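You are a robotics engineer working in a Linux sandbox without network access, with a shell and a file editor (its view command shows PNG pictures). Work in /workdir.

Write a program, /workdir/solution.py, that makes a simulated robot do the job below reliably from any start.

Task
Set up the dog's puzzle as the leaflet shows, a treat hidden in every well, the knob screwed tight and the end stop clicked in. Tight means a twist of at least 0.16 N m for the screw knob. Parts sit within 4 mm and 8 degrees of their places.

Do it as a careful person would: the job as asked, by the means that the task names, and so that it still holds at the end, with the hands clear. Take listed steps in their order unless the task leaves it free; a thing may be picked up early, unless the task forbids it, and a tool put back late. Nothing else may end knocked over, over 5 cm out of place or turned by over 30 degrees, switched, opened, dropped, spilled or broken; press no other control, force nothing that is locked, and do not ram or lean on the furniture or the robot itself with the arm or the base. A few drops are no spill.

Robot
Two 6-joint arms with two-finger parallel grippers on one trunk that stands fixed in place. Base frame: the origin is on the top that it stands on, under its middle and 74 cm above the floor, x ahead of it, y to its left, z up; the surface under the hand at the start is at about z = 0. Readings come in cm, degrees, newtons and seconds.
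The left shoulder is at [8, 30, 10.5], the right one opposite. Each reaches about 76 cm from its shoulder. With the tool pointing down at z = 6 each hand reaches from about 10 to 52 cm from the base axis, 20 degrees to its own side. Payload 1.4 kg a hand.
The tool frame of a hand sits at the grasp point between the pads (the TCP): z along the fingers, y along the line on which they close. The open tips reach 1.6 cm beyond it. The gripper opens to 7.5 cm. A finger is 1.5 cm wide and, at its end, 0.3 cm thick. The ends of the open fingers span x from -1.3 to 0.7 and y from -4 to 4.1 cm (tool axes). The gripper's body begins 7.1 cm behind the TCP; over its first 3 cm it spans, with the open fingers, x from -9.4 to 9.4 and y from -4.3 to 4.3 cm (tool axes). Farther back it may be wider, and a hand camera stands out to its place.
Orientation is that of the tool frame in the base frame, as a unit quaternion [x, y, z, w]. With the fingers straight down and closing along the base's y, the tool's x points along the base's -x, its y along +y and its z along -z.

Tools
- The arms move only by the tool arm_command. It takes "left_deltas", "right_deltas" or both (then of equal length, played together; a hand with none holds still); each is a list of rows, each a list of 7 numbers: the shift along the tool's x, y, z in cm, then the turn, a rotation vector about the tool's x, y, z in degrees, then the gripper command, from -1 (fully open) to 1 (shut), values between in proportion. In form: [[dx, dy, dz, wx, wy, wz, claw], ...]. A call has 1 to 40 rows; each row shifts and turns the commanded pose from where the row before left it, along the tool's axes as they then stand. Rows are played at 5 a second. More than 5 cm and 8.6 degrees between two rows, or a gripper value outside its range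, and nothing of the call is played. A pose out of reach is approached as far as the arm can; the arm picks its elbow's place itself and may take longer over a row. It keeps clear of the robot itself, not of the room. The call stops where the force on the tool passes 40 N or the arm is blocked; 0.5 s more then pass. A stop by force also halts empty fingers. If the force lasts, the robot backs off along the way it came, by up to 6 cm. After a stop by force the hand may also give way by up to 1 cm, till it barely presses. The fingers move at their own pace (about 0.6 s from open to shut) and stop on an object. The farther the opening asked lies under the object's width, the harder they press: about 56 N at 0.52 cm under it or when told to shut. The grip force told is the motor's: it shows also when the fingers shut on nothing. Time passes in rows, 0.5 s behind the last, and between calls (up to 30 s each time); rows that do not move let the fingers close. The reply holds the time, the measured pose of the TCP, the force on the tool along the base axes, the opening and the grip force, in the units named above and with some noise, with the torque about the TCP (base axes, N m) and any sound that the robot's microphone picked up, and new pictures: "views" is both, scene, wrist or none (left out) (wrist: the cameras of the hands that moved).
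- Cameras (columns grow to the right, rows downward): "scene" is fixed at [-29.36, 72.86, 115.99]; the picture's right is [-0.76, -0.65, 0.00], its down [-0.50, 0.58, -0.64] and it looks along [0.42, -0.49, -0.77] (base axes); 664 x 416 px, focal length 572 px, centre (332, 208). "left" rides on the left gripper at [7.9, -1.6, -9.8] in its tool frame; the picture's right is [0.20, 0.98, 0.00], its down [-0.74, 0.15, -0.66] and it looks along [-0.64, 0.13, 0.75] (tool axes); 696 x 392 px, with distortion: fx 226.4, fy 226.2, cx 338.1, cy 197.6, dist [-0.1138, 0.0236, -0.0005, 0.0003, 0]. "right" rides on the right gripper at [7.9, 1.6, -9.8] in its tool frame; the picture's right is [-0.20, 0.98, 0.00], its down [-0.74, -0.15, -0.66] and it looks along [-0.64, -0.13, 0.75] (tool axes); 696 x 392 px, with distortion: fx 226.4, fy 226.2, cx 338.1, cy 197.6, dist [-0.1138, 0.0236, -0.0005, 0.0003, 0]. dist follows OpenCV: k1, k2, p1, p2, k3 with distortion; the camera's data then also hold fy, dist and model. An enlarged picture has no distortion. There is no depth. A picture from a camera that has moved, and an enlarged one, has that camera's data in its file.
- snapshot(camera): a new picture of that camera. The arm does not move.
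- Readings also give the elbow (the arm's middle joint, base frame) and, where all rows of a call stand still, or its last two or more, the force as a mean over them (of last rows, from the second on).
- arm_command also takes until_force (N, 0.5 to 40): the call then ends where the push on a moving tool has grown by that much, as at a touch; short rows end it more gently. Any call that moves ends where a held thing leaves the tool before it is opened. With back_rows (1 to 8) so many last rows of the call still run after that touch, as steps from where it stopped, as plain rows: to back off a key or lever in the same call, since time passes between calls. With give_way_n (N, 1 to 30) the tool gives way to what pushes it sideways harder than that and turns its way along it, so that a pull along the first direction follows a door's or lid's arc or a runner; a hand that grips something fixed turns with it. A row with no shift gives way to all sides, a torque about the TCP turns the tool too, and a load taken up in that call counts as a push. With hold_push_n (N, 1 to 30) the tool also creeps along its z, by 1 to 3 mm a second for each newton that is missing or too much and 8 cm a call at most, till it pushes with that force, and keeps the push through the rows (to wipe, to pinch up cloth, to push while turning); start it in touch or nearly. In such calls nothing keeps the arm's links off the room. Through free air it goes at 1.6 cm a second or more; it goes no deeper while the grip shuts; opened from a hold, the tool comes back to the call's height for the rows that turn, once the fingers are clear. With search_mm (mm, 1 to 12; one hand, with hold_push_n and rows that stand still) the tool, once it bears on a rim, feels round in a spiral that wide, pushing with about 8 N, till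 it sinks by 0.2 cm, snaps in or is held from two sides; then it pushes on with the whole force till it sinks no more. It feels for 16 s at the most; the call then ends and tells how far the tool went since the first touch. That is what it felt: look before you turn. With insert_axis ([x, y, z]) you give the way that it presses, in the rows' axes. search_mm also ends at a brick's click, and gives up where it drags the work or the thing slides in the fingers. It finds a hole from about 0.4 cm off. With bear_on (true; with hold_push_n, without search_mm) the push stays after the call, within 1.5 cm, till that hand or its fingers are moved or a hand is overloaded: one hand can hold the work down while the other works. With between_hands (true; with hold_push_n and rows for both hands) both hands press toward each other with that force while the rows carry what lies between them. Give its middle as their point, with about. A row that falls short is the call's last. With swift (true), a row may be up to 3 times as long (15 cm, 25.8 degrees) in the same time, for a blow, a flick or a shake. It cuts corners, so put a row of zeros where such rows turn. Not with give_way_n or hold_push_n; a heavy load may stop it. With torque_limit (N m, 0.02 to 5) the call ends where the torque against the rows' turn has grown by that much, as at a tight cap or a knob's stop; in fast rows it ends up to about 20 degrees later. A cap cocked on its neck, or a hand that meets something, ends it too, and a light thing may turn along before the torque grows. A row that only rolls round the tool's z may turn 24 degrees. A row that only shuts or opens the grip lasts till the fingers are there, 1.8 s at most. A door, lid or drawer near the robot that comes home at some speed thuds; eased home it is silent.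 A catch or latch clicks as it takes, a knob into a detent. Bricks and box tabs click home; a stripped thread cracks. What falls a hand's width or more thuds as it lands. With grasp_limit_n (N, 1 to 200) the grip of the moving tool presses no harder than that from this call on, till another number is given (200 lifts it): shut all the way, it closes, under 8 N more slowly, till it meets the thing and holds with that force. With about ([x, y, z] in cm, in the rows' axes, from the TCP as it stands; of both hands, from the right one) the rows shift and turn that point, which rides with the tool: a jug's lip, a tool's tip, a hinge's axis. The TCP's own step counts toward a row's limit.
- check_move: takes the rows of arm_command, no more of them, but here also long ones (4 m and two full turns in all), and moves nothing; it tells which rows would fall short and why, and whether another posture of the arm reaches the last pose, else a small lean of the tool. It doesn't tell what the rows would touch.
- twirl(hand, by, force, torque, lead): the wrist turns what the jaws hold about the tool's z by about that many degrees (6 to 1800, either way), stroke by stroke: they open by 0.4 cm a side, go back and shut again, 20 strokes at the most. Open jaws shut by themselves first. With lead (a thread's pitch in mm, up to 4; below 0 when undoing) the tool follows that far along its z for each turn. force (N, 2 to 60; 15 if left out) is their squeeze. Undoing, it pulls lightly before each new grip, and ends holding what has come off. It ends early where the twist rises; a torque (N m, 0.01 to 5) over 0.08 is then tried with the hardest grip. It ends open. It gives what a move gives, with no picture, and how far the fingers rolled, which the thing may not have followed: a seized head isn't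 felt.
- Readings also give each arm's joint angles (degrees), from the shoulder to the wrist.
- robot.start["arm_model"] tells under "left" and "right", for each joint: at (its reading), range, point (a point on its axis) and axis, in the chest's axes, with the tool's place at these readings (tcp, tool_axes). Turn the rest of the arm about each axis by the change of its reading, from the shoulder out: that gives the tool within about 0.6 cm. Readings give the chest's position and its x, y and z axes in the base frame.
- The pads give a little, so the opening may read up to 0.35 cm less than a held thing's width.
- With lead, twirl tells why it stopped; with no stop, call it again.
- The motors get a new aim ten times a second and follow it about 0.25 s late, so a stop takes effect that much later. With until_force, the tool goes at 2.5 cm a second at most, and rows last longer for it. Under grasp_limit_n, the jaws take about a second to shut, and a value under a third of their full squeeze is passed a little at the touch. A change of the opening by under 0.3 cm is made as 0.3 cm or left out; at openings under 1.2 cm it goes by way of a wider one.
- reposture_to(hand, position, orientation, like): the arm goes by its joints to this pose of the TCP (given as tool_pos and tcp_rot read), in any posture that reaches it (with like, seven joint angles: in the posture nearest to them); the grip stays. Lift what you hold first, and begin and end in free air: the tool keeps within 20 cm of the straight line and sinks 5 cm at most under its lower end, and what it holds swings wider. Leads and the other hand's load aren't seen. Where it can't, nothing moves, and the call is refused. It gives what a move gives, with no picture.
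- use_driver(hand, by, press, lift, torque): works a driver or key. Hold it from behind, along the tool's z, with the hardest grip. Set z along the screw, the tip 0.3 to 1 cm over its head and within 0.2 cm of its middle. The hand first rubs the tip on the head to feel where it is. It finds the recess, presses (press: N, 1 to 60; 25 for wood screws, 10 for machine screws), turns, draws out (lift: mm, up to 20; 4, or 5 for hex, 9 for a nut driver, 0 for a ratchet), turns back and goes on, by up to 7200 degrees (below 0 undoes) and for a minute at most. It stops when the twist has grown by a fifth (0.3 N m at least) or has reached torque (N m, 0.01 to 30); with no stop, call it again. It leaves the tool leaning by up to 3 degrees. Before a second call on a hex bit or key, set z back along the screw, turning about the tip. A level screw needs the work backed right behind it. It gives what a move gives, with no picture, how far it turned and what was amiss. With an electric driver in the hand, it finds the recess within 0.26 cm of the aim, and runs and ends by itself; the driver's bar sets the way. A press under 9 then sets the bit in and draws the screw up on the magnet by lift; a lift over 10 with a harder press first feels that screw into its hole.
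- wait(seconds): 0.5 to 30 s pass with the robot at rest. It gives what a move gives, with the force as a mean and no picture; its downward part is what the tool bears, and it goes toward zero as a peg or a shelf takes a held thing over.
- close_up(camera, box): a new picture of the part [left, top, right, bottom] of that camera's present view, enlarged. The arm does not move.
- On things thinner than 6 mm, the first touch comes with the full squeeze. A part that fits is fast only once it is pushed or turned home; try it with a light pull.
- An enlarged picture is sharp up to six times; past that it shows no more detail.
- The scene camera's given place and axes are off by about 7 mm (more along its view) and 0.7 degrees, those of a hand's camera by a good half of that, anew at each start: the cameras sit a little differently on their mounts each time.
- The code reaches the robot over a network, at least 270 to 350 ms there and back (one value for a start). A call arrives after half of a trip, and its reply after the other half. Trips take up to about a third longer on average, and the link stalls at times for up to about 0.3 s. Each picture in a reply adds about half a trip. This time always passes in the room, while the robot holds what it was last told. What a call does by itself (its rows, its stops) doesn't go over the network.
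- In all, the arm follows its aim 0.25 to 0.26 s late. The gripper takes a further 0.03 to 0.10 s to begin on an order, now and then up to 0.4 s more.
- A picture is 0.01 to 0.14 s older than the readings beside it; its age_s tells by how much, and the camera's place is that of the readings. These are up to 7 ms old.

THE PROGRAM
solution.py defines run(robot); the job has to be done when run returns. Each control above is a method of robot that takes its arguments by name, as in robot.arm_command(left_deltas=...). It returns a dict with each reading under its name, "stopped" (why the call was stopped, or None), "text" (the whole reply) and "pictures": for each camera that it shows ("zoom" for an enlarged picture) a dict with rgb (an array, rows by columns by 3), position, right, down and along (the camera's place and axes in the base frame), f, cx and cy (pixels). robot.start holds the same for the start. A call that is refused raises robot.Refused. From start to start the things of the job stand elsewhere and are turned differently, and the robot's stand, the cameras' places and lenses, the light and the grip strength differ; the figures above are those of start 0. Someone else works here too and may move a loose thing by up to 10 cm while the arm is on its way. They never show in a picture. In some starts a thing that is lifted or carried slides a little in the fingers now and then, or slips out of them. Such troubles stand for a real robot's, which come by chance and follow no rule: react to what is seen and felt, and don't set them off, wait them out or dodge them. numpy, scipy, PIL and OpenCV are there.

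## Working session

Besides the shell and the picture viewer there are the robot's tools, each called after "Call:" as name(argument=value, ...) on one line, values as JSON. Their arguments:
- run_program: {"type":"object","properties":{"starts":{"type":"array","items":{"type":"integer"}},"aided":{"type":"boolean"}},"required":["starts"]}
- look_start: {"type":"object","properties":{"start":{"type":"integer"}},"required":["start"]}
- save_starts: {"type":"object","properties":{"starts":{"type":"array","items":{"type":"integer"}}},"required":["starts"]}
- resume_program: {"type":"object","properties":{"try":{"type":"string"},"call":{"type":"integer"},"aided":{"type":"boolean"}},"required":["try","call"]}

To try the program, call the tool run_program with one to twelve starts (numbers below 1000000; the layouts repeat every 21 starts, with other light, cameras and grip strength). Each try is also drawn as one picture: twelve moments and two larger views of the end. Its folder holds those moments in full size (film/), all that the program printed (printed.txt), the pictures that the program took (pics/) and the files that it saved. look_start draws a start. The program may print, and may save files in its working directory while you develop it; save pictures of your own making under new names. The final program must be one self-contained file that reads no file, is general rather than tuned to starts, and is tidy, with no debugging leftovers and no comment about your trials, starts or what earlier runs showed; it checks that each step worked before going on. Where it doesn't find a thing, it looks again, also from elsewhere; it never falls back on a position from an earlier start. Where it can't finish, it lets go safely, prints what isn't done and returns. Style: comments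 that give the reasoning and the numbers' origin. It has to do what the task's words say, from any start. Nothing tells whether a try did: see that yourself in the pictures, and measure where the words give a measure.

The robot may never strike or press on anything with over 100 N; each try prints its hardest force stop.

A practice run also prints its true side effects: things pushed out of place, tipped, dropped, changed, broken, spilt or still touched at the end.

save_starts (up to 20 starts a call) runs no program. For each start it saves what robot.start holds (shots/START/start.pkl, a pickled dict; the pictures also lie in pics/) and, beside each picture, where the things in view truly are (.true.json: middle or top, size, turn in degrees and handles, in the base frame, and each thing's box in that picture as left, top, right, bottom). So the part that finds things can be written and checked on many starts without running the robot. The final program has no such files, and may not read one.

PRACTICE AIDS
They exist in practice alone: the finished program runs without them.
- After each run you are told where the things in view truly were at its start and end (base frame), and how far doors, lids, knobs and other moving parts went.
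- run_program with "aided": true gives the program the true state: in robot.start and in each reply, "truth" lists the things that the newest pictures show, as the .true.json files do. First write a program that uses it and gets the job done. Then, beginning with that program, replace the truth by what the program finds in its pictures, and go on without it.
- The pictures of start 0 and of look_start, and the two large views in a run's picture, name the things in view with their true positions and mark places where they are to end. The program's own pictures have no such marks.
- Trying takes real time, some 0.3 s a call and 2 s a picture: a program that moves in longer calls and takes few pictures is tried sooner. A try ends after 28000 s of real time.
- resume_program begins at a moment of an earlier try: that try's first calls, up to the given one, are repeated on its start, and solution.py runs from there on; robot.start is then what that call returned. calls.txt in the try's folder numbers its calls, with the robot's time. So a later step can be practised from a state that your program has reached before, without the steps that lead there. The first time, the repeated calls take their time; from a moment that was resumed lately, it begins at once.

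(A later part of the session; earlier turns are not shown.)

```bash
cd /workdir; cat src/a_geom.py src/b_parts.py
```

```text
import itertools
import re
from dataclasses import dataclass, replace
from functools import cache, cached_property, lru_cache, partial

import cv2
import numpy as np
from scipy.spatial import ConvexHull
from scipy.spatial.transform import Rotation


# ---------------------------------------------------------------------------
# Geometry. Lengths are cm, angles degrees, poses 4 x 4 matrices.
# ---------------------------------------------------------------------------

def rx(a):
    c, s = np.cos(np.radians(a)), np.sin(np.radians(a))
    return np.array([[1, 0, 0], [0, c, -s], [0, s, c]])


def ry(a):
    c, s = np.cos(np.radians(a)), np.sin(np.radians(a))
    return np.array([[c, 0, s], [0, 1, 0], [-s, 0, c]])


def rz(a):
    c, s = np.cos(np.radians(a)), np.sin(np.radians(a))
    return np.array([[c, -s, 0], [s, c, 0], [0, 0, 1]])


def pose(R=None, p=(0, 0, 0)):
    T = np.eye(4)
    T[:3, 3] = p
    if R is not None:
        T[:3, :3] = R
    return T


def shift(x=0.0, y=0.0, z=0.0):
    return pose(None, (x, y, z))


def inv(T):
    return pose(T[:3, :3].T, -T[:3, :3].T @ T[:3, 3])


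def apply(T, points):
    return np.asarray(points, float) @ T[:3, :3].T + T[:3, 3]


def from_step(x):
    """The pose of a step [shift, rotation vector], as in a row of arm_command."""
    return pose(cv2.Rodrigues(np.radians(np.asarray(x[3:6], float)))[0], x[:3])


def to_step(T):
    return np.r_[T[:3, 3], Rotation.from_matrix(T[:3, :3]).as_rotvec(degrees=True)]


def adjoint(T):
    """Carries a small step made in the frame T into the frame that T is given in."""
    R, (x, y, z) = T[:3, :3], np.radians(T[:3, 3])
    return np.block([[R, np.array([[0, -z, y], [z, 0, -x], [-y, x, 0]]) @ R],
                     [np.zeros((3, 3)), R]])


def spread(*sigmas):
    return np.diag(np.square(np.array(sigmas, float)))


def norm(v):
    return np.linalg.norm(v, axis=-1)


def unit(v):
    return v / np.maximum(norm(v), 1e-9)[..., None]


def wrap(angle, period=360.0):
    return (angle + period / 2) % period - period / 2


def bearing(v):
    return np.degrees(np.arctan2(v[1], v[0]))


def yaw_of(T):
    return bearing(T[:2, 0])


def lean_of(T):
    return np.degrees(np.arccos(np.clip(T[2, 2], -1, 1)))


def ring(radius, z, centre=(0, 0), n=48):
    a = np.arange(n) * 2 * np.pi / n
    return np.c_[centre[0] + radius * np.cos(a), centre[1] + radius * np.sin(a), np.full(n, z)]


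def turned(*profile, centre=(0, 0), n=48):
    """The corners of a convex turned piece, from its (radius, height) pairs."""
    return np.vstack([ring(r, z, centre, n) for r, z in profile])


def block(xs, ys, zs):
    return np.array(list(itertools.product(xs, ys, zs)), float)


def inside(points, piece):
    """Which points lie within a convex piece."""
    planes = ConvexHull(piece).equations
    return (points @ planes[:, :3].T + planes[:, 3]).max(1) < 0


def off_line(points, a, b):
    """The least distance of any of the points from the stretch between a and b."""
    along = np.clip((points - a) @ (b - a) / norm(b - a) ** 2, 0, 1)
    return norm(points - a - along[:, None] * (b - a)).min()


def between(a, b, step):
    """From a to b in even steps of at most `step` in any coordinate, without a itself."""
    n = int(np.abs(b - a).max() / step) + 1
    return [a + (b - a) * (k + 1) / n for k in range(n)]


# ---------------------------------------------------------------------------
# The puzzle's measures, from fitting these shapes to close-ups (good to about 0.03 cm).
# The board's frame lies on the table under its middle, x toward the channel's open end;
# a part's frame lies under its foot.
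# ---------------------------------------------------------------------------

TOP = 3.3
WELL_RADIUS, WELL_FLOOR = 2.09, 1.25
POST = np.array([-9.8, 0.0])
SHOULDER, POST_TIP, PITCH = 6.62, 7.9, 0.125
CHANNEL_Y, RAIL_TOP, LIP_TOP, CHANNEL_MOUTH = -4.7, 4.2, 4.6, 15.6
DISC_WELLS = [POST + 4.7 * rz(a)[:2, 0] for a in (90, 210, 330)]
RING_WELLS = {c: np.array([3.0 + 6.3 * i, 5.2]) for i, c in enumerate(('red', 'green', 'yellow'))}
SLIDE_WELLS = [np.array([4.0, CHANNEL_Y]), np.array([9.45, CHANNEL_Y])]
WELLS = DISC_WELLS + SLIDE_WELLS + list(RING_WELLS.values())
STOP_HOLE = np.array([14.25, CHANNEL_Y])
SMALL_HOLE = 5.5 * rz(30)[:2, 0]
PEG_HOLE = POST + SMALL_HOLE

SLAB = block((-19, 19), (-10, 10), (0, TOP))
FITTINGS = [block((0.4, 1.27), CHANNEL_Y + np.array([-3.4, 3.4]), (TOP, LIP_TOP)),
            turned((0.6, TOP), (0.6, SHOULDER), centre=POST, n=12),
            turned((0.4, SHOULDER), (0.4, POST_TIP), centre=POST, n=12)]
for side in (-1, 1):
    FITTINGS += [block((1.27, 19), CHANNEL_Y + side * np.array([2.58, 3.4]), (TOP, RAIL_TOP)),
                 block((1.27, 12.2), CHANNEL_Y + side * np.array([1.97, 3.4]), (RAIL_TOP, LIP_TOP))]

RACK_TOP, TRAY_FLOOR, TRAY_RIM = 2.0, 0.4, 0.9


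def rod(radius, foot, top, bevel=0.0, centre=(0, 0), n=48):
    """A cylinder whose upper edge is rounded by `bevel`."""
    edge = [(radius - bevel * (1 - np.cos(a)), top - bevel * (1 - np.sin(a)))
            for a in np.linspace(0, np.pi / 2, 4 if bevel else 1)]
    return turned((radius, foot), *edge, centre=centre, n=n)


@dataclass(eq=False)
class Part:
    """A kind of loose part."""

    name: str
    colour: str
    pieces: list          # convex pieces, each as its corners
    width: float          # between the pads
    tips: float           # how far above its foot the fingertips hold it
    squeeze: float        # N
    let_go: float = 0.9   # how much the fingers open to leave it
    period: float = 0     # it looks the same after this turn; 0 if it is round
    flats: float = 0      # it can be gripped at every such turn; 0 if at any
    face: float = 0       # the height of its widest flat face, if that shows a sharp edge
    holes: tuple = ()     # radius, height and centre of each hole's upper rim
    perch: tuple = ()     # the colour of what it may lie on other than the table, and its foot's height there
    tumbles: tuple = ()   # the turns about x at which it can lie after a fall
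    rights: float = 0     # let go at this tilt, it falls back on its foot: half of what would tip it
    holds: tuple = ()     # the height and the width of each place where it can be gripped along x

    def __post_init__(self):
        self.corners = np.vstack(self.pieces)
        self.height = self.corners[:, 2].max()
        self.radius = norm(self.corners[:, :2]).max()

    def resting(self, R):
        """Its pose when it is turned by R and touches the plane z = 0."""
        return pose(R, [0, 0, -(self.corners @ R[2]).min()])


# The treat is a biscuit, so it is held with less than the 7 N that dent soft food.
TREAT = Part('treat', 'treat',
             [rod(0.51, 0, 1.35, centre=(x, y), n=20) for x in (-1.185, 1.185) for y in (-0.42, 0.42)]
             + [block((-1.185, 1.185), (-0.55, 0.55), (0, 1.35))],
             width=1.8, tips=0.6, squeeze=4, let_go=0.4, period=180, flats=180, face=1.35,
             perch=('white', TRAY_FLOOR), tumbles=(90,), rights=27, holds=((0.7, 3.4),))
STOPPERS = {c: Part(c + ' stopper', c,
                    [rod(1.95, 0, 0.6), rod(2.55, 0.62, 1.13), turned((2.3, 1.22), (0.9, 1.73)),
                     rod(0.9, 1.7, 2.73), rod(1.195, 2.73, 3.89, 0.2)],
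                    width=2.4, tips=2.3, squeeze=35, face=1.13,
                    tumbles=(117,), rights=37, holds=((3.2, 2.4), (0.9, 5.1))) for c in RING_WELLS}
SLIDES = {c: Part(c + ' slide', c,
                  [block((-2.67, 2.67), (-2.47, 2.47), (0.02, 0.79)), rod(0.89, 0.79, 3.2, 0.2)],
                  width=1.8, tips=1.3, squeeze=35, period=180, face=0.79,
                  tumbles=(125,), rights=45, holds=((0.4, 5.2),)) for c in ('blue', 'orange')}
END_STOP = Part('end stop', 'white', [rod(0.7, 0, 1.05), rod(2.0, 1.05, 1.93), rod(0.9, 1.93, 3.95, 0.2)],
                width=1.8, tips=2.2, squeeze=45, face=1.93, perch=('wood', RACK_TOP - 1.05),
                tumbles=(39, 120), rights=8, holds=((3.0, 1.8), (1.5, 4.0)))
SPACER = Part('spacer ring', 'white', [rod(1.6, 0, 0.5)], width=3.2, tips=0.08, squeeze=25, face=0.5,
              holes=((0.65, 0.5, (0, 0)),), perch=('wood', RACK_TOP))
DISC = Part('disc', 'teal', [rod(7.58, 0, 1.0, n=96), rod(1.5, 1.0, 2.8)], width=3.0, tips=1.25, squeeze=35,
            period=360, face=1.0, holes=((1.9, 1.0, (0, -4.7)), (0.59, 1.0, SMALL_HOLE), (0.65, 2.8, (0, 0))))
KNOB = Part('screw knob', 'black',
            [np.vstack([turned((1.6, 0), (1.6, 1.73), n=10), turned((0.9, 1.92), (0.1, 2.0), n=10)])],
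            width=3.05, tips=0.35, squeeze=15, period=36, flats=36,
            tumbles=(90,), rights=29, holds=((1.0, 3.1),))
PEG = Part('locking peg', 'purple',
           [rod(0.485, 0, 2.52), np.vstack([ring(0.75, 2.52), rod(0.895, 2.66, 4.6, 0.15)])],
           width=1.8, tips=2.9, squeeze=35, tumbles=(90,), rights=3, holds=((3.6, 1.8),))
PARTS = [TREAT, *STOPPERS.values(), *SLIDES.values(), END_STOP, SPACER, DISC, KNOB, PEG]


@dataclass(eq=False)
class Goal:
    """Where a part belongs, in the board's frame."""

    part: Part
    spot: np.ndarray
    foot: float
    rims: tuple           # heights at which its foot can catch on the way down
    name: str = ''
    press: float = 0.3    # how far past its seat it is led; the arm gives about 1 cm to 8 N
    force: float = 0      # N, if it has to be pressed home after that

    def __post_init__(self):
        self.name = self.name or self.part.name
        self.pose = shift(*self.spot, self.foot)
        self.hover = max(self.rims[0] + 1.5, LIP_TOP + 0.8)
        # A slide is let into the channel's open end; all else goes straight down.
        self.entry = shift(CHANNEL_MOUTH, CHANNEL_Y, TOP) if self.part in SLIDES.values() else self.pose


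# In the leaflet's order. It shows the treats lying along the board.
# Deep in a well the fingers would meet its rim, so a treat drops the last 0.45 cm.
# The stoppers sit snug in their wells.
GOALS = [Goal(TREAT, well, WELL_FLOOR, (TOP,), f'treat in well {k + 1}', -0.45) for k, well in enumerate(WELLS)]
GOALS += [Goal(STOPPERS[colour], well, TOP - 0.6, (TOP,), press=2.0, force=15) for colour, well in RING_WELLS.items()]
GOALS += [Goal(part, well, TOP, (RAIL_TOP,)) for part, well in zip(SLIDES.values(), SLIDE_WELLS)]
GOALS += [Goal(END_STOP, STOP_HOLE, TOP - 1.05, (TOP,), force=30),
          Goal(SPACER, POST, TOP, (POST_TIP, SHOULDER)),
          Goal(DISC, POST, TOP + 0.5, (POST_TIP, SHOULDER)),
          Goal(KNOB, POST, SHOULDER, (POST_TIP,)),
          Goal(PEG, PEG_HOLE, TOP - 1.0, (TOP + 1.5, TOP), press=0.8)]


# ---------------------------------------------------------------------------
# The hand's measures in the tool frame, likewise from pictures.
# ---------------------------------------------------------------------------

TIP, FINGER_FRONT = 1.6, 0.7
PADS = np.array([-0.1, 0, 0.9])   # the middle of the stretch that grips
# A finger is a wedge. Its sections: z, x of the back edge, and thickness at the front.
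FINGER = [(TIP, -0.39, 0.28), (0.6, -1.3, 0.456), (-1.13, -2.88, 0.75), (-5.25, -5.4, 2.45), (-6.1, -5.4, 2.45)]


def fingers(gap):
    pieces = []
    for side in (-1, 1):
        cuts = [np.array([[back, 0, z], [back, 0.65 * thick, z], [FINGER_FRONT, 0, z], [FINGER_FRONT, thick, z]])
                for z, back, thick in FINGER]
        pieces += [(np.vstack(pair) + [0, gap / 2, 0]) * [1, side, 1] for pair in zip(cuts, cuts[1:])]
    return pieces


@cache
def finger_edges(gap):
    """Points a millimetre apart on the fingers' long edges."""
    return np.vstack([between(piece[k], piece[k + 4], 0.1) for piece in fingers(gap) for k in range(4)])


def hand_body(gap):
    """The gripper's plate and motor, and the carriages that the fingers ride on."""
    return [block((-9.4, 0.9), (-4.8, 4.8), (-9, -6.9)), turned((3, -9), (3, -16), centre=(-4.4, 0), n=12),
            *(block((-9.6, 0.9), (side * gap / 2, side * (gap / 2 + 2.7)), (-8, -5.9)) for side in (-1, 1))]


# The mast between the arms: a round foot, a joint, and a pole that leans back by 20 degrees.
# The robot's guard hardly keeps the hands off it, so joint and pole have 0.7 cm added.
MAST = [rod(5.4, 0, 4), rod(4.9, 4, 10.5)]
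MAST += [np.vstack([ring(3.3, z + 5, (0.5 - 0.33 * (z - 11), 0)), ring(3.3, z + 5, (-15, 0))])
         for z in range(10, 45, 5)]
# The plates under the mast and the arms, each as its middle and half its size.
PLATES = [((0, 0), (5.4, 5.4)), ((4.8, 30), (3.6, 10)), ((4.8, -30), (3.6, 10))]
```

```bash
cd /workdir; cat src/f_plan.py
```

```text
# ---------------------------------------------------------------------------
# Planning: which hand takes a part and how, and the way there.
# ---------------------------------------------------------------------------

# Grasps differ in yaw and in lean about the closing line, which leaves the pads upright.
# 18 degrees divide both the knob's flats and a half turn; leaning out adds 19 cm of reach.
YAWS = np.arange(0, 360, 18)
LEANS = (0, 12, 22, 30, 39, -15, -30)
SLACK = 1.8   # the fingers open this much wider than what they take


def grasp_pose(part, yaw, lean):
    """The tool's pose in a part's frame: the pads' middle on its axis, the tips at their height."""
    T = upright((0, 0, 0), yaw, lean)
    pad = apply(T, PADS)
    lowest = apply(T, [[FINGER[0][1], 0, TIP], [FINGER_FRONT, 0, TIP]])[:, 2].min()
    return shift(-pad[0], -pad[1], part.tips - lowest) @ T


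def rise_over(thing, T):
    """How far over the grasp T the hand waits, with the tips well above the thing."""
    return apply(thing.pose, thing.part.corners)[:, 2].max() - apply(T, [0, 0, TIP])[2] + 1.8


def folded(costs, part):
    """The costs of placing a part by each grasp, turned whichever way it looks the same."""
    steps = int(part.period // YAWS[1]) or 1
    return np.min([np.roll(costs, k, -1) for k in range(0, len(YAWS), steps)], 0)


@dataclass
class Plan:
    cost: float
    arm: Arm = None
    grasp: np.ndarray = None    # the tool in the part's frame
    width: float = 0            # between the pads
    halfway: np.ndarray = None  # where the part is set down for a new grasp, if it has to be


class Planner:
    # The cost of a stance by the widest margin of the height map that it keeps.
    CROWDING = (6.0, 2.0, 0.4, 0.0)

    def __init__(self, world, arms):
        self.world, self.arms = world, arms
        self.active = arms[0]   # the other one is folded away
        self.shunned = []       # tool poses near which something has gone wrong
        self.barred = []        # arms and postures at which a travel was halted

    def other(self, arm):
        return self.arms[arm is self.arms[0]]

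    def off_the_arms(self, arm, q, gap):
        """The hand's room toward the robot itself. The robot's guard goes by the readings, and halts
        the hand 4 to 5.3 cm from the axes of its column and upper arm, and up to 4.7 cm from the
        base's axis. A folded arm takes up 9 cm."""
        (foot, shoulder, elbow, *_), _, T = arm.link.chain(q)
        points = apply(T, np.vstack(arm.outline(gap)))
        axes = [(foot * [1, 1, 0], shoulder), (shoulder, elbow), (np.zeros(3), np.array([0, 0, 20.0]))]
        own = min(off_line(points, a, b) for a, b in axes)
        return min(own - 4, norm(points[:, :2] - self.other(arm).link.base[:2]).min() - 9)

    def cost(self, arm, T, gap, heights, rise, spare=3, force=0):
        """How awkward a tool pose is; infinite if it or the pose `rise` above it can't be had with
        `spare` degrees left in each joint, or if the robot's guard wouldn't let it press down with
        that force. What is clear of a height map stays so on the way up."""
        q = arm.solve(T, spare)
        high = None if q is None else arm.solve(shift(z=rise) @ T, spare)
        if high is None:
            return np.inf
        postures = np.array([q, high] + ([arm.bearing_down(q, force)] if force else []))
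        margin = np.min([postures - arm.link.low, arm.link.high - postures])
        room = min(self.off_the_arms(arm, posture, gap) for posture in postures)
        if room < 0.28 * spare or margin < 1:
            return np.inf
        tips, body, links = arm.skin(q, gap)
        short = 0
        if tips[:, 2].min() < TOP and self.world.on_board(T[:3, 3]):
            # The height map is too coarse for the wells. A treat must get 0.7 cm below the rim.
            short = self.world.shortfall(T, gap)
            tips[:, 2] = np.maximum(tips[:, 2], LIP_TOP)
        bulk = np.vstack([body, links])
        levels = [k for k in range(4) if heights.room(tips, k) > -0.05 and heights.room(bulk, min(k + 1, 3)) > 0.8]
        if not levels or short > 0.9:
            return np.inf
        steps = [to_step(inv(S) @ T) for S in self.shunned]
        troubles = sum(norm(step[:3]) < 7 and norm(step[3:]) < 25 for step in steps)
        return (self.CROWDING[levels[-1]] + (5 / margin) ** 2 + (q[4] / 30) ** 2 + (q[5] / 90) ** 2
                + 6 * max(1.7 - room, 0) ** 2 + 3 * short + 3 * troubles)

    def costs(self, part, P, heights, rise=None, wanted=True, force=0):
        """The cost of each arm, lean and yaw for taking up a part at the pose P or, with a `rise`
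        to come down from, for putting it there."""
        costs = np.full((2, len(LEANS), len(YAWS)), np.inf)
        gap = part.width + (part.let_go if rise else SLACK)
        rise = rise or part.height - part.tips + 1.8
        for a, l, y in np.argwhere(np.broadcast_to(wanted & (YAWS % (part.flats or 1) == 0), costs.shape)):
            T = P @ grasp_pose(part, YAWS[y], LEANS[l])
            costs[a, l, y] = self.cost(self.arms[a], T, gap, heights, rise, force=force) + (LEANS[l] / 25) ** 2
        return costs

    def stations(self, goal):
        """The poses that a held part has to take on the board, and how far it hovers above them."""
        poses = [shift(z=max(-goal.press, 0)) @ goal.entry]
        if goal.part is KNOB:
            poses += [goal.pose @ pose(rz(-KNOB.flats))]   # the wrist needs room for a stroke
        return [self.world.board @ P for P in poses], goal.hover - poses[0][2, 3]

    def goal_costs(self, goal):
        heights, part, costs = self.world.heights(), goal.part, 0
        poses, rise = self.stations(goal)
        for P in poses:
            costs = np.maximum(costs, self.costs(part, P, heights, rise, costs < np.inf, goal.force))
        if part is KNOB:
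            costs[:, 1:] = np.inf   # it is screwed about the tool's own axis
        return folded(costs, part)

    def pick_costs(self, thing, loyalty=0.5):
        """The costs of taking a thing up; `loyalty` is added for leaving the arm's present posture."""
        part = thing.part
        # One that only leans is gripped across the way that it leans.
        wanted = (YAWS % 180 == 90) & (lean_of(thing.pose) < 50) if thing.fallen else True
        costs = self.costs(part, thing.pose, self.world.heights(thing), wanted=wanted)
        for a, l, y in np.argwhere(costs < np.inf):
            T = thing.pose @ grasp_pose(part, YAWS[y], LEANS[l])
            costs[a, l, y] += loyalty * min(norm(to_step(inv(self.arms[a].tool()) @ T)[3:]) / 20, 1)
        return costs

    def choose(self, part, costs, halfway=None, extra=0.0):
        a, l, y = np.unravel_index(costs.argmin(), costs.shape)
        return Plan(costs.min() + extra, self.arms[a], grasp_pose(part, YAWS[y], LEANS[l]), part.width, halfway)

    def free_spots(self, thing, arms):
        """Bare places on the table, the handiest for these arms first."""
        heights = self.world.heights(thing).widened[1][::2, ::2]
        free = ((heights < 0.3) & self.world.bare).astype(np.uint8)
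        room = cv2.distanceTransform(free, cv2.DIST_L2, 5) * COARSE.cell - thing.part.radius
        points = COARSE.points
        reaches = [norm(points[..., :2] - arm.link.base[:2]) for arm in arms]
        rank = sum(((reach - 30) / 10) ** 4 for reach in reaches) - np.minimum(room, 4)
        rank[(room < 0.7) | (points[..., 0] < 5) | (np.abs(points[..., 1]) > 55)] = np.inf
        while rank.min() < 40:
            spot = points.reshape(-1, 3)[rank.argmin()]
            rank[norm(points - spot) < 5] = np.inf
            yield spot

    def plan(self, thing, placing, loyalty):
        """The best grasp for a thing, given the costs of placing it. If no grasp serves well at both
        ends, it is set down on the way, to be taken afresh by either hand."""
        part, picking = thing.part, self.pick_costs(thing, loyalty)
        if picking.min() == np.inf:
            return self.rescue(thing)
        best = self.choose(part, picking + placing)
        if best.cost < picking.min() + placing.min() + 8 or placing.min() == np.inf:
            return best
        arms = [self.arms[costs.min((1, 2)).argmin()] for costs in (picking, placing)]
        heights = self.world.heights(thing)
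        wanted = ((picking < np.inf) | (placing < np.inf)).any(-1, keepdims=True)
        allowed = np.where(YAWS % (part.flats or 1) == 0, 0, np.inf)
        for count, spot in enumerate(self.free_spots(thing, arms)):
            # Each yaw in the room is rated once, as the part's round twin would be.
            there = self.costs(replace(part, flats=0), shift(*spot), heights, wanted=wanted)
            for k, yaw in enumerate(YAWS):
                by_grasp = np.roll(there, -k, -1) + allowed
                plan = self.choose(part, picking + by_grasp, pose(rz(yaw), spot), (by_grasp + placing).min() + 3)
                best = min(best, plan, key=lambda p: p.cost)
            if count >= (2 if best.cost < 25 else 8):
                break
        return best

    def resting_place(self, arm, thing, grasp, gap, R, spots):
        """The cost and the pose for setting a thing down on one of these spots, tilted by R. If it stays
        tilted, its top should point to the arm, as the hand leans farthest outward."""
        heights, rest = self.world.heights(thing), thing.part.resting(R)
        stays = lean_of(rest) > thing.part.rights + 1

        def rating(P):
            outward = P[:2, 2] @ unit(P[:2, 3] - arm.link.base[:2])
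            return self.cost(arm, shift(z=0.4) @ P @ grasp, gap, heights, 2.1, 2) + 4 * stays * (1 + outward), P

        return min((rating(pose(rz(yaw), spot) @ rest) for spot in spots for yaw in YAWS),
                   key=lambda choice: choice[0], default=(np.inf, None))

    def rescue(self, thing):
        """A plan for a thing that has fallen over or can't be had by a usual grasp. It is taken
        across its x axis, and turned up about that as far as the hand can lean: from 50 degrees
        one way to 40 the other. Failing that, it is laid down in a handier place."""
        part, heights, best = thing.part, self.world.heights(thing), Plan(np.inf)
        now = lean_of(thing.pose)
        tilts = [(tilt, 3 * tilt / (part.rights + 1)) for tilt in np.linspace(0, part.rights, 3) if tilt <= now]
        tilts += [(tilt, 30 + tilt / 10) for tilt in part.tumbles if tilt < now + 20]
        for arm, (height, width) in itertools.product(self.arms, part.holds):
            spots, tips = list(itertools.islice(self.free_spots(thing, [arm]), 3)), hand_skin(width + 0.4, 0)[0]
            # The tips go down nearly to the floor, or stay above the tray's rim.
            for side, lean, clear in itertools.product((90, 270), range(-36, 50, 4), (0.25, 0.6)):
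                T = upright(apply(thing.pose, [0, 0, height]), yaw_of(thing.pose) + side, lean) @ shift(*-PADS)
                T = shift(z=max(thing.footing[2, 3] + clear - apply(T, tips)[:, 2].min(), 0)) @ T
                cost = self.cost(arm, T, width + SLACK, heights, rise_over(thing, T))
                cost += (lean / 35) ** 2 + width / 2 + clear
                descent = np.vstack([apply(shift(z=z) @ T, tips) for z in (-0.1, 0.5, 1, 2)])
                if cost >= best.cost or any(inside(descent, piece).any() for piece in thing.pieces()):
                    continue
                grasp = inv(thing.pose) @ T
                for tilt, more in tilts:
                    if cost + more < best.cost and lean_of(pose(rx(tilt)) @ grasp) > 120:
                        placing, P = self.resting_place(arm, thing, grasp, width + 1, rx(tilt), spots)
                        best = min(best, Plan(cost + more + placing, arm, grasp, width, P), key=lambda p: p.cost)
        return best

    def best_turn(self, arm, goal):
        """The handiest turn of the held part among those that look the same, and its cost.
        A grasp never comes out quite as planned, so it is granted a little more than a plan."""
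        heights, gap, (poses, rise) = self.world.heights(), arm.gap + goal.part.let_go, self.stations(goal)
        turns = [pose(rz(yaw)) for yaw in np.arange(0, 360, goal.part.period or 9)]
        tools = [[shift(z=0.5) @ P @ turn @ inv(arm.held.pose) for P in poses] for turn in turns]
        costs = [max(self.cost(arm, T, gap, heights, rise - 0.5, 1.2, goal.force) for T in these) for these in tools]
        return turns[int(np.argmin(costs))], min(costs)

    def pusher(self, part, start, end):
        """The arm for pushing a slide by its knob from one place along the channel to another, and
        the pose of its shut fingers in the slide's frame. Their flat side pushes best, then their
        straight front edge; their slanting back would press the slide down."""
        heights, best = self.world.heights(), (np.inf, None, None)
        for yaw, lean in itertools.product(YAWS, LEANS):
            T = shift(z=0.15) @ grasp_pose(part, yaw, lean)
            blade = apply(T, hand_skin(0, 0)[0])
            blade = blade[blade[:, 2] < part.height - 0.2]
            leading = blade[blade[:, 0] < blade[:, 0].min() + 0.6].mean(0)
            T = shift(part.width / 2 - blade[:, 0].min(), -leading[1]) @ T
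            awkward = min(abs(wrap(yaw - 90, 180)) / 20, 2) ** 2 + 5 * (abs(yaw - 180) < 60) + (lean / 20) ** 2
            for arm in self.arms:
                cost = 0
                for x in np.linspace(start, end, 6):
                    if cost + awkward < best[0]:
                        cost = max(cost, self.cost(arm, self.world.board @ shift(x, CHANNEL_Y, TOP) @ T, 0, heights, 3))
                best = min(best, (cost + awkward + (arm is not self.active), arm, T), key=lambda choice: choice[0])
        return best[1:]

    def viewpoint(self, spot):
        """The arm and posture for a look at a spot from above."""
        heights, best = self.world.heights(), (np.inf, None, None)
        for arm, short, lean, roll in itertools.product(self.arms, (2, 7, 12, -5), (0, 20), (0, -60, 60)):
            yaw = bearing(spot - arm.link.base[:2]) + roll
            T = upright([*spot - short * rz(yaw)[:2, 0], 12], yaw, lean)
            cost = self.cost(arm, T, arm.gap, heights, 1) + abs(short - 2) / 2 + (arm is not self.active)
            best = min(best, (cost, arm, arm.solve(T)), key=lambda choice: choice[0])
        return best[1:]

    @staticmethod
    def load(arm, q):
        return apply(arm.tool(q) @ arm.held.pose, arm.held.part.corners[::3]) if arm.held else np.zeros((0, 3))

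    def points(self, arm, q):
        """The hand with its load, and the links behind it."""
        tips, body, links = arm.skin(q, arm.gap)
        return np.vstack([tips, body, self.load(arm, q)]), links

    def raised(self, arm, q, height):
        """Postures from q straight up, till all of the hand is at that height. Where the arm is
        stretched too far for that, it swings up about its shoulder."""
        postures, T = [q], arm.tool(q)
        rise = height - self.points(arm, q)[0][:, 2].min()
        for z in between(np.zeros(1), np.array([rise]), 2.0) if rise > 0.1 else ():
            q = arm.solve(shift(z=z[0]) @ T, 1)
            if q is None:
                now = arm.tool(postures[-1])[:3, 3]
                swing = np.degrees((T[2, 3] + z[0] - now[2]) / norm((now - arm.link.base)[:2]))
                q = postures[-1] - swing * np.eye(6)[1]
            postures.append(q)
        return postures

    @staticmethod
    def tucked(arm, azimuth, reach=24, roll=0, lean=0):
        """The hand drawn in and high up, where it can swing over everything on the table."""
        spot = arm.link.base * [1, 1, 0] + rz(azimuth) @ [reach, 0, 15]
        return arm.link.joints(upright(spot, azimuth + roll, lean, azimuth))

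    def wander(self, arm, start, goal, clear):
        """A way between two postures where no plain one will do: from both ends, straight stretches
        are grown toward random postures until they meet. None if they don't."""
        rng, trees = np.random.default_rng(0), ([[start]], [[goal]])
        low, high = sorted([start[0], goal[0]])
        for _ in range(200):
            via = self.tucked(arm, *rng.uniform([low - 15, 14, -100, -20], [high + 15, 34, 100, 20]))
            met = True
            for tree in trees:
                way = min(tree, key=lambda way: norm(way[-1] - via))
                stretch = between(way[-1], via.clip(arm.link.low + 3, arm.link.high - 3), 5)
                free = list(itertools.takewhile(clear, stretch))
                tree.append(way + free + free[-1:])
                met &= len(free) == len(stretch)
            if met:
                return trees[0][-1] + trees[1][-1][::-1]
        return None

    def route(self, arm, goal):
        """Postures that lead up, across and down to the posture `goal`; None if there is no way.
        The arm trails its command, so it pauses at the corners."""
        heights, columns = self.world.heights(), np.array([one.link.base[:2] for one in self.arms])

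        def clear(q, level):
            hand, links = self.points(arm, q)
            # A load, which the robot's guard doesn't know of, keeps off the 5 cm thick columns too.
            return (heights.room(np.vstack([hand, links]), level) > 0.3 * level
                    and self.off_the_arms(arm, q, arm.gap) > 0.5 * level - 0.3
                    and norm(self.load(arm, q)[:, None, :2] - columns).min(initial=9) > 5.8
                    and not any(one is arm and np.abs(q - halt).max() < 8 for one, halt in self.barred))

        # Every loose part is lower than 4.7 cm, so a hand at 5.8 also clears one that was moved.
        ups, downs = ([self.raised(arm, q, height) for height in (5.8, 9.2, 12.5)] for q in (arm.q, goal))
        first, last = self.tucked(arm, arm.q[0]), self.tucked(arm, goal[0])
        detours = ([], [self.tucked(arm, (arm.q[0] + goal[0]) / 2)], [first], [last], [first, last])
        for level, vias, (up, down) in itertools.product((3, 2), detours, zip(ups, downs)):
            corners = [up[-1], *vias, down[-1]]
            across = [q for a, b in zip(corners, corners[1:]) for q in between(a, b, 5)]
            if all(clear(q, level) for q in across):
                return up[1:] + up[1:][-1:] + across + (down[::-1] if len(down) > 1 else [])
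        # One of the ends is in a tight place. The margins widen with the distance from them.
        up, down = (max(lifts[::-1], key=lambda lift: clear(lift[-1], 1)) for lifts in (ups, downs))
        for widest in (3, 1):
            def roomy(q):
                return clear(q, min(widest, 1 + int(np.abs(q - [up[-1], down[-1]]).max(1).min() / 15)))

            across = between(up[-1], down[-1], 5)
            across = across if all(map(roomy, across)) else self.wander(arm, up[-1], down[-1], roomy)
            if across:
                return up[1:] + up[-1:] + across + down[::-1]
        return None
```

```bash
cd /workdir; sed -n 1,330p src/g_job.py
```

```text
# ---------------------------------------------------------------------------
# The job: look round, then fetch, fit and check each part in the leaflet's order.
# ---------------------------------------------------------------------------

class Setback(Exception):
    """A step went wrong in a way that a fresh look and another try may put right."""


def likeliest_offset(misses, weights):
    """Where to try for a hole next, given the offsets at which the part has caught. A hole lies
    about 0.1 cm from where it is seen and takes a part from 0.13 cm off; the arm hits a spot to
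    about 0.08 cm. `weights` tell how much each axis matters."""
    spots = block(np.linspace(-0.4, 0.4, 21), np.linspace(-0.4, 0.4, 21), [0])[:, :2]
    belief = (1 + (norm(spots) / 0.15) ** 2) ** -2.5
    for miss in misses:
        belief *= 1 - 0.9 * np.exp(-(norm((spots - miss) * weights) / 0.13) ** 4)
    return spots[np.argmax(np.exp(-(norm(spots[:, None] - spots) / 0.13) ** 2) @ belief)]


class Job:
    def __init__(self, robot):
        self.robot = robot
        self.world = World()
        self.arms = [Arm(robot, name, self.world.calibration) for name in ('left', 'right')]
        self.planner = Planner(self.world, self.arms)
        self.done = {}     # each finished goal's thing
        self.hint = None   # where the part at hand was last known to be
        self.caught = []   # parts that the board holds, so that they must not be lifted
        self.target = np.eye(4)   # the tool's pose at the end of the last travel

    # Moving

    def follow(self, arm, postures, **options):
        if postures is None:
            raise Setback('there is no way for the arm')
        stopped = arm.follow(postures, **options)
        if arm.held:
            self.hint = self.held_pose(arm)[:2, 3]
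        if stopped:
            raise Setback(stopped)

    def go(self, arm, q, **options):
        """Travel to a posture, with the other arm out of the way."""
        self.park(self.planner.other(arm))
        self.planner.active = arm
        if q is None:
            raise Setback("the arm doesn't reach that far")
        self.target = arm.tool(q)
        self.travel(arm, q, **options)

    def park(self, arm):
        q = self.planner.tucked(arm, -90 * arm.link.sign)
        if np.abs(arm.q - q).max() > 5:
            self.travel(arm, q)

    def travel(self, arm, q, **options):
        """Where the arm is halted on its way, it goes back a little and avoids that posture from then on."""
        start, way = arm.q, self.planner.route(arm, q)
        try:
            self.follow(arm, way, **options)
        except Setback:
            if way:
                come = [start] + way[:norm(way - arm.q).argmin()]
                self.planner.barred.append((arm, way[len(come) - 1]))
                arm.follow(come[:-7:-1])
            raise

    def align(self, arm, T, within):
        """Go straight to a tool pose, and correct what the joints' friction leaves."""
        for _ in range(4):
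            self.follow(arm, arm.line(T))
            if norm((arm.tool() - T)[:2, 3]) < within:
                break

    def rise(self, arm, height):
        """Go straight up till all of the hand and its load are at this height."""
        self.follow(arm, self.planner.raised(arm, arm.q, height)[1:], rest=2)

    # Looking round

    def wanted(self):
        return list({goal.part for goal in GOALS if goal not in self.done})

    def sweep(self, arm, turn):
        """Pictures all round the arm's foot and farther out, with the hand drawn in and high."""
        views = []
        stances = [(azimuth, 26, 15, 25) for azimuth in (0, 45, 90)]
        stances += [(azimuth, 20, 11, -8) for azimuth in (100, 45, -5, -50)] + [(-45, 26, 15, 25)]
        for azimuth, reach, height, lean in stances:
            azimuth = -arm.link.sign * (azimuth + turn)
            T = upright(arm.link.base * [1, 1, 0] + rz(azimuth) @ [reach, 0, height], azimuth, lean)
            self.follow(arm, between(arm.q, arm.link.joints(T), 6), rest=2, views='wrist')
            views.append(arm.view(arm.reply['pictures'][arm.name]))
        self.follow(arm, between(arm.q, self.planner.tucked(arm, -90 * arm.link.sign), 6))
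        return views

    def look_round(self):
        world = self.world
        for turn in (0, 15):
            views = [view for arm in self.arms for view in self.sweep(arm, turn)]
            views.sort(key=lambda view: -(view.maps['wood'][:250] * view.free[:250]).sum())
            if any(world.search_board(view, 2.0) for view in views):
                break
        else:
            raise Setback("the board isn't to be seen")
        views.sort(key=lambda view: -view.sees(apply(world.board, world.FEATURES.point)).sum())
        for view in views:
            world.see_board(view.arm.locate(view))
        for view in views:
            world.notice(view.arm.locate(view), self.wanted())

    def calibrate(self, arm):
        """Look at the board from the postures at which the arm's errors are least known."""
        world, calibration = self.world, self.world.calibration
        heights, features, postures = world.heights(), apply(world.board, world.FEATURES.point[::4]), []
        for x, y, roll, lean in itertools.product(range(-30, 31, 6), (-6, 4), (-70, 0, 70), (0, 20)):
            spot = apply(world.board, [x, y, 12.5])
            T = upright(spot, bearing(spot - arm.link.base) + roll, lean)
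            if self.planner.cost(arm, T, arm.gap, heights, 1) < 4:
                seen = apply(inv(T @ arm.mount), features)
                if (arm.lens.shows(arm.lens.pixels(seen)) & ~covered(seen, arm.lens.blocked)).mean() > 0.35:
                    postures.append(arm.solve(T))

        def doubt(q):
            H = calibration.board_seen(arm, q, arm.sense)[1]
            return np.linalg.slogdet(H @ calibration.P @ H.T + spread(0.03, 0.03, 0.03, 0.1, 0.1, 0.1))[1]

        for _ in range(min(4, len(postures))):
            self.look_from(arm, postures.pop(int(np.argmax([doubt(q) for q in postures]))))

    def look(self, arm):
        """A picture from where the hand is, for the board's place and the loose parts'."""
        view = arm.view()
        if self.world.see_board(view) is False and self.world.search_board(view, 0.5):
            self.world.see_board(view)
        if not arm.held:
            self.world.notice(view, self.wanted())
        return view

    def look_from(self, arm, q):
        """Look from a posture, if there is one and a way to it."""
        if q is None or self.planner.route(arm, q) is None:
            return False
        self.go(arm, q, rest=2)
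        self.look(arm)
        return True

    def begin(self):
        for arm in self.arms:
            arm.lens.blocked = arm.view(self.robot.start['pictures'][arm.name]).blocked
            arm.find_fingers(arm.view(self.robot.start['pictures'][arm.name]))
        self.look_round()
        for arm in self.arms:
            self.calibrate(arm)

    def search(self, part):
        """The things that are surely this part. Until there is one, a hand looks from close by:
        where the part last was, where something like it or its perch showed, then everywhere."""
        world, visited = self.world, []
        while True:
            things = world.likeliest(part)
            sure = [thing for thing in things if thing.quality > (0.6 if thing.distance < 30 else 0.72)]
            if sure:
                return sure
            spots = ([] if self.hint is None else [self.hint]) + [thing.middle[:2] for thing in things]
            spots += world.perches(part)
            raster = filter(world.on_table, block(range(4, 50, 14), range(-56, 57, 16), [0])[:, :2])
            spots += sorted(raster, key=lambda spot: norm(spot - (spots + [[30, 0]])[0]))
            spot = next((spot for spot in spots if all(norm(spot - old) > 4 for old in visited)), None)
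            if spot is None:
                raise Setback("it isn't to be seen")
            visited.append(spot)
            self.look_from(*self.planner.viewpoint(spot))

    # Fetching

    def examine(self, arm, thing):
        """Measure a loose thing from just above it."""
        world, part = self.world, thing.part
        self.look(arm)
        near = [other for other in world.likeliest(part) if norm(other.middle - thing.middle) < 1 + part.radius]
        if not near:
            raise Setback("it isn't where it was")
        thing = near[0]
        view = arm.close_up(apply(thing.pose, part.corners))
        share, P = world.pinpoint(view, thing)
        if share < 0.7:
            # It may lie otherwise than it seemed to from afar.
            others = [world.pinpoint(view, other) for other in thing.other_ways(view)]
            share, P = max([(share, P), *others], key=lambda found: found[0])
        if share < 0.6:
            world.loose.remove(thing)
            world.mistaken.append(thing)
            raise Setback("it isn't what it seemed")
        thing.pose, thing.quality, thing.distance = P, 1.0, 0.0
        return thing

    def fetch(self, goal):
        """Take up the part for a goal. Returns the plan by which it was taken."""
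        part, planner = goal.part, self.planner
        things, placing = self.search(part), planner.goal_costs(goal)
        thing = things[0]
        if part is TREAT:
            thing = min(things, key=lambda thing: min((planner.pick_costs(thing) + placing).min(), 50)
                        - 10 * thing.quality)
        for looks in range(5):
            self.hint = thing.middle[:2]
            # Each look shifts the costs a little, which mustn't send the arms to and fro.
            plan = planner.plan(thing, placing, 0.5 + 2 * looks)
            if plan.cost == np.inf:
                thing.quality, thing.distance = 0.55, 99   # worth another look
                raise Setback('no hand can take it to its place')
            arm, T = plan.arm, thing.pose @ plan.grasp
            above = shift(z=rise_over(thing, T)) @ T
            step = to_step(inv(arm.tool()) @ above)
            if looks and norm(step[:3]) < 1.5 and norm(step[3:]) < 15:
                break
            arm.claw = arm.claw_for(plan.width + SLACK)
            # A first sighting is rough, so the hand stays a little higher if it can.
            higher = None if looks else arm.solve(shift(z=0.8) @ above)
            self.target = T
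            self.go(arm, arm.solve(above, 1) if higher is None else higher, rest=2)
            thing = self.examine(arm, thing)
        else:
            raise Setback("it won't stay put")
        self.grasp(thing, plan)
        self.follow(arm, arm.line(above, 1.0))
        return plan

    def grasp(self, thing, plan):
        arm, part, T = plan.arm, thing.part, thing.pose @ plan.grasp
        if arm.gap < plan.width + SLACK - 0.4:
            arm.grip(plan.width + SLACK)
        self.align(arm, shift(z=rise_over(thing, T) - 1.2) @ T, 0.12)
        for _ in range(3):
            self.follow(arm, arm.line(T, 0.7))
            if arm.tool()[2, 3] < T[2, 3] + 0.25:
                break
        arm.grip(0, part.squeeze)
        if thing in self.world.loose:
            self.world.loose.remove(thing)
        if abs(arm.gap - plan.width) > 0.45:
            raise Setback("it isn't between the fingers")
        # The pads have turned it to their flats and drawn it to their middle.
        H = inv(arm.tool()) @ thing.pose
        if part.flats:
            H = H @ pose(rz(yaw_of(inv(H) @ inv(plan.grasp))))
        arm.held = Thing(part, shift(y=-H[1, 3]) @ H)

    # Holding

    def held_pose(self, arm):
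        return arm.tool() @ arm.held.pose

    def tool_for(self, arm, P, foot):
        """The tool's pose that puts the held part over the pose P with its foot at this height."""
        return shift(z=foot - P[2, 3]) @ P @ inv(arm.held.pose)

    def check_hold(self, arm, place):
        """Measure how the part lies in the fingers, and the board round its place, in one close-up."""
        part, now = arm.held.part, self.held_pose(arm)
        around = apply(self.world.board @ place, ring(max(part.radius, 3.5), 0))
        view = arm.close_up(np.vstack([apply(now, part.corners), around]))
        self.world.see_board(view)
        tool = view.pose @ inv(view.mount)
        now = tool @ arm.held.pose
        # Between the pads it can only slide along them and swing about the closing line.
        A = adjoint(inv(arm.held.pose) @ shift(*PADS))
        twist = spread(0, 0, 0, 0, 0, 2 if part.period else 0.1)
        firm = A @ spread(0.1, 0.04, 0.08, 0.3, 0.5, 0.3) @ A.T + twist
        slipped = A @ spread(0.4, 0.05, 0.4, 0.5, 7, 0.5) @ A.T + twist
        fit = measure(view, part, now, slipped, arm.gap)
        if fit.share < 0.5 or fit.count < 15:
            raise Setback("it doesn't show in the fingers")
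        likely, surprise = blend(view, fit, now, firm)
        arm.held.pose = inv(tool) @ (likely if surprise < 16 else blend(view, fit, now, slipped)[0])
        return view

    def release(self, arm):
        """Let go and draw the fingers clear; the thing as it was left, though it may yet settle."""
        # The push is taken off first, or the hand would drop as the fingers open.
        arm.follow([arm.q], free=False)
        thing = Thing(arm.held.part, self.held_pose(arm), 0.75)
        arm.grip(arm.gap + thing.part.let_go)
        arm.held = None
        self.rise(arm, max(thing.pose[2, 3] + thing.part.height + 1.5, 6))
        return thing

    def set_down(self, arm, P):
        self.go(arm, arm.solve(self.tool_for(arm, P, P[2, 3] + 1.5), 1), rest=2)
        try:
            self.check_hold(arm, inv(self.world.board) @ P)
        except Setback:
            if arm.gap < 1:   # otherwise it is still there, only hard to make out
                raise
        self.align(arm, self.tool_for(arm, P, P[2, 3] + 0.8), 0.3)
        self.sink(arm, P, P[2, 3] - 0.2)
        self.world.loose.append(self.release(arm))

    def put_aside(self, arm):
        """Set the held part down on a bare spot of the table, tilted if the hand holds it so."""
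        self.rise(arm, 5.8)
        thing = Thing(arm.held.part, self.held_pose(arm))
        R = (inv(thing.footing) @ thing.pose)[:3, :3] if thing.fallen else np.eye(3)
        for spot in self.planner.free_spots(thing, [arm]):
            cost, P = self.planner.resting_place(arm, thing, inv(arm.held.pose), arm.gap + 1, R, [spot])
            if cost < np.inf:
                return self.set_down(arm, P)
        # With no such spot in reach, it is lowered onto whatever is beneath it.
        corners = apply(thing.pose, thing.part.corners)
        self.sink(arm, thing.pose, thing.pose[2, 3] - self.world.heights().room(corners, 0))
        self.world.loose.append(self.release(arm))

    def sink(self, arm, P, foot):
        """Lower the held part over the pose P toward a height; the height that its foot reaches.
        The arm gives about 1 cm to 8 N, so whatever is in the way is only pressed lightly."""
        self.follow(arm, arm.line(self.tool_for(arm, P, foot), 0.3), free=False)
        return self.held_pose(arm)[2, 3]

    # Fitting

    def pass_rim(self, arm, P, rim, misses, press):
        """Get the held part's foot past a rim. The holes have no chamfer, so where it catches it is
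        lifted and tried a little to the side. `misses` gathers those tries, in the board's axes."""
        axes = self.world.board[:2, :2]
        weights = [0.2, 1] if arm.held.part in SLIDES.values() else [1, 1]
        for _ in range(5):
            Q = shift(*axes @ likeliest_offset(misses, weights)) @ P
```

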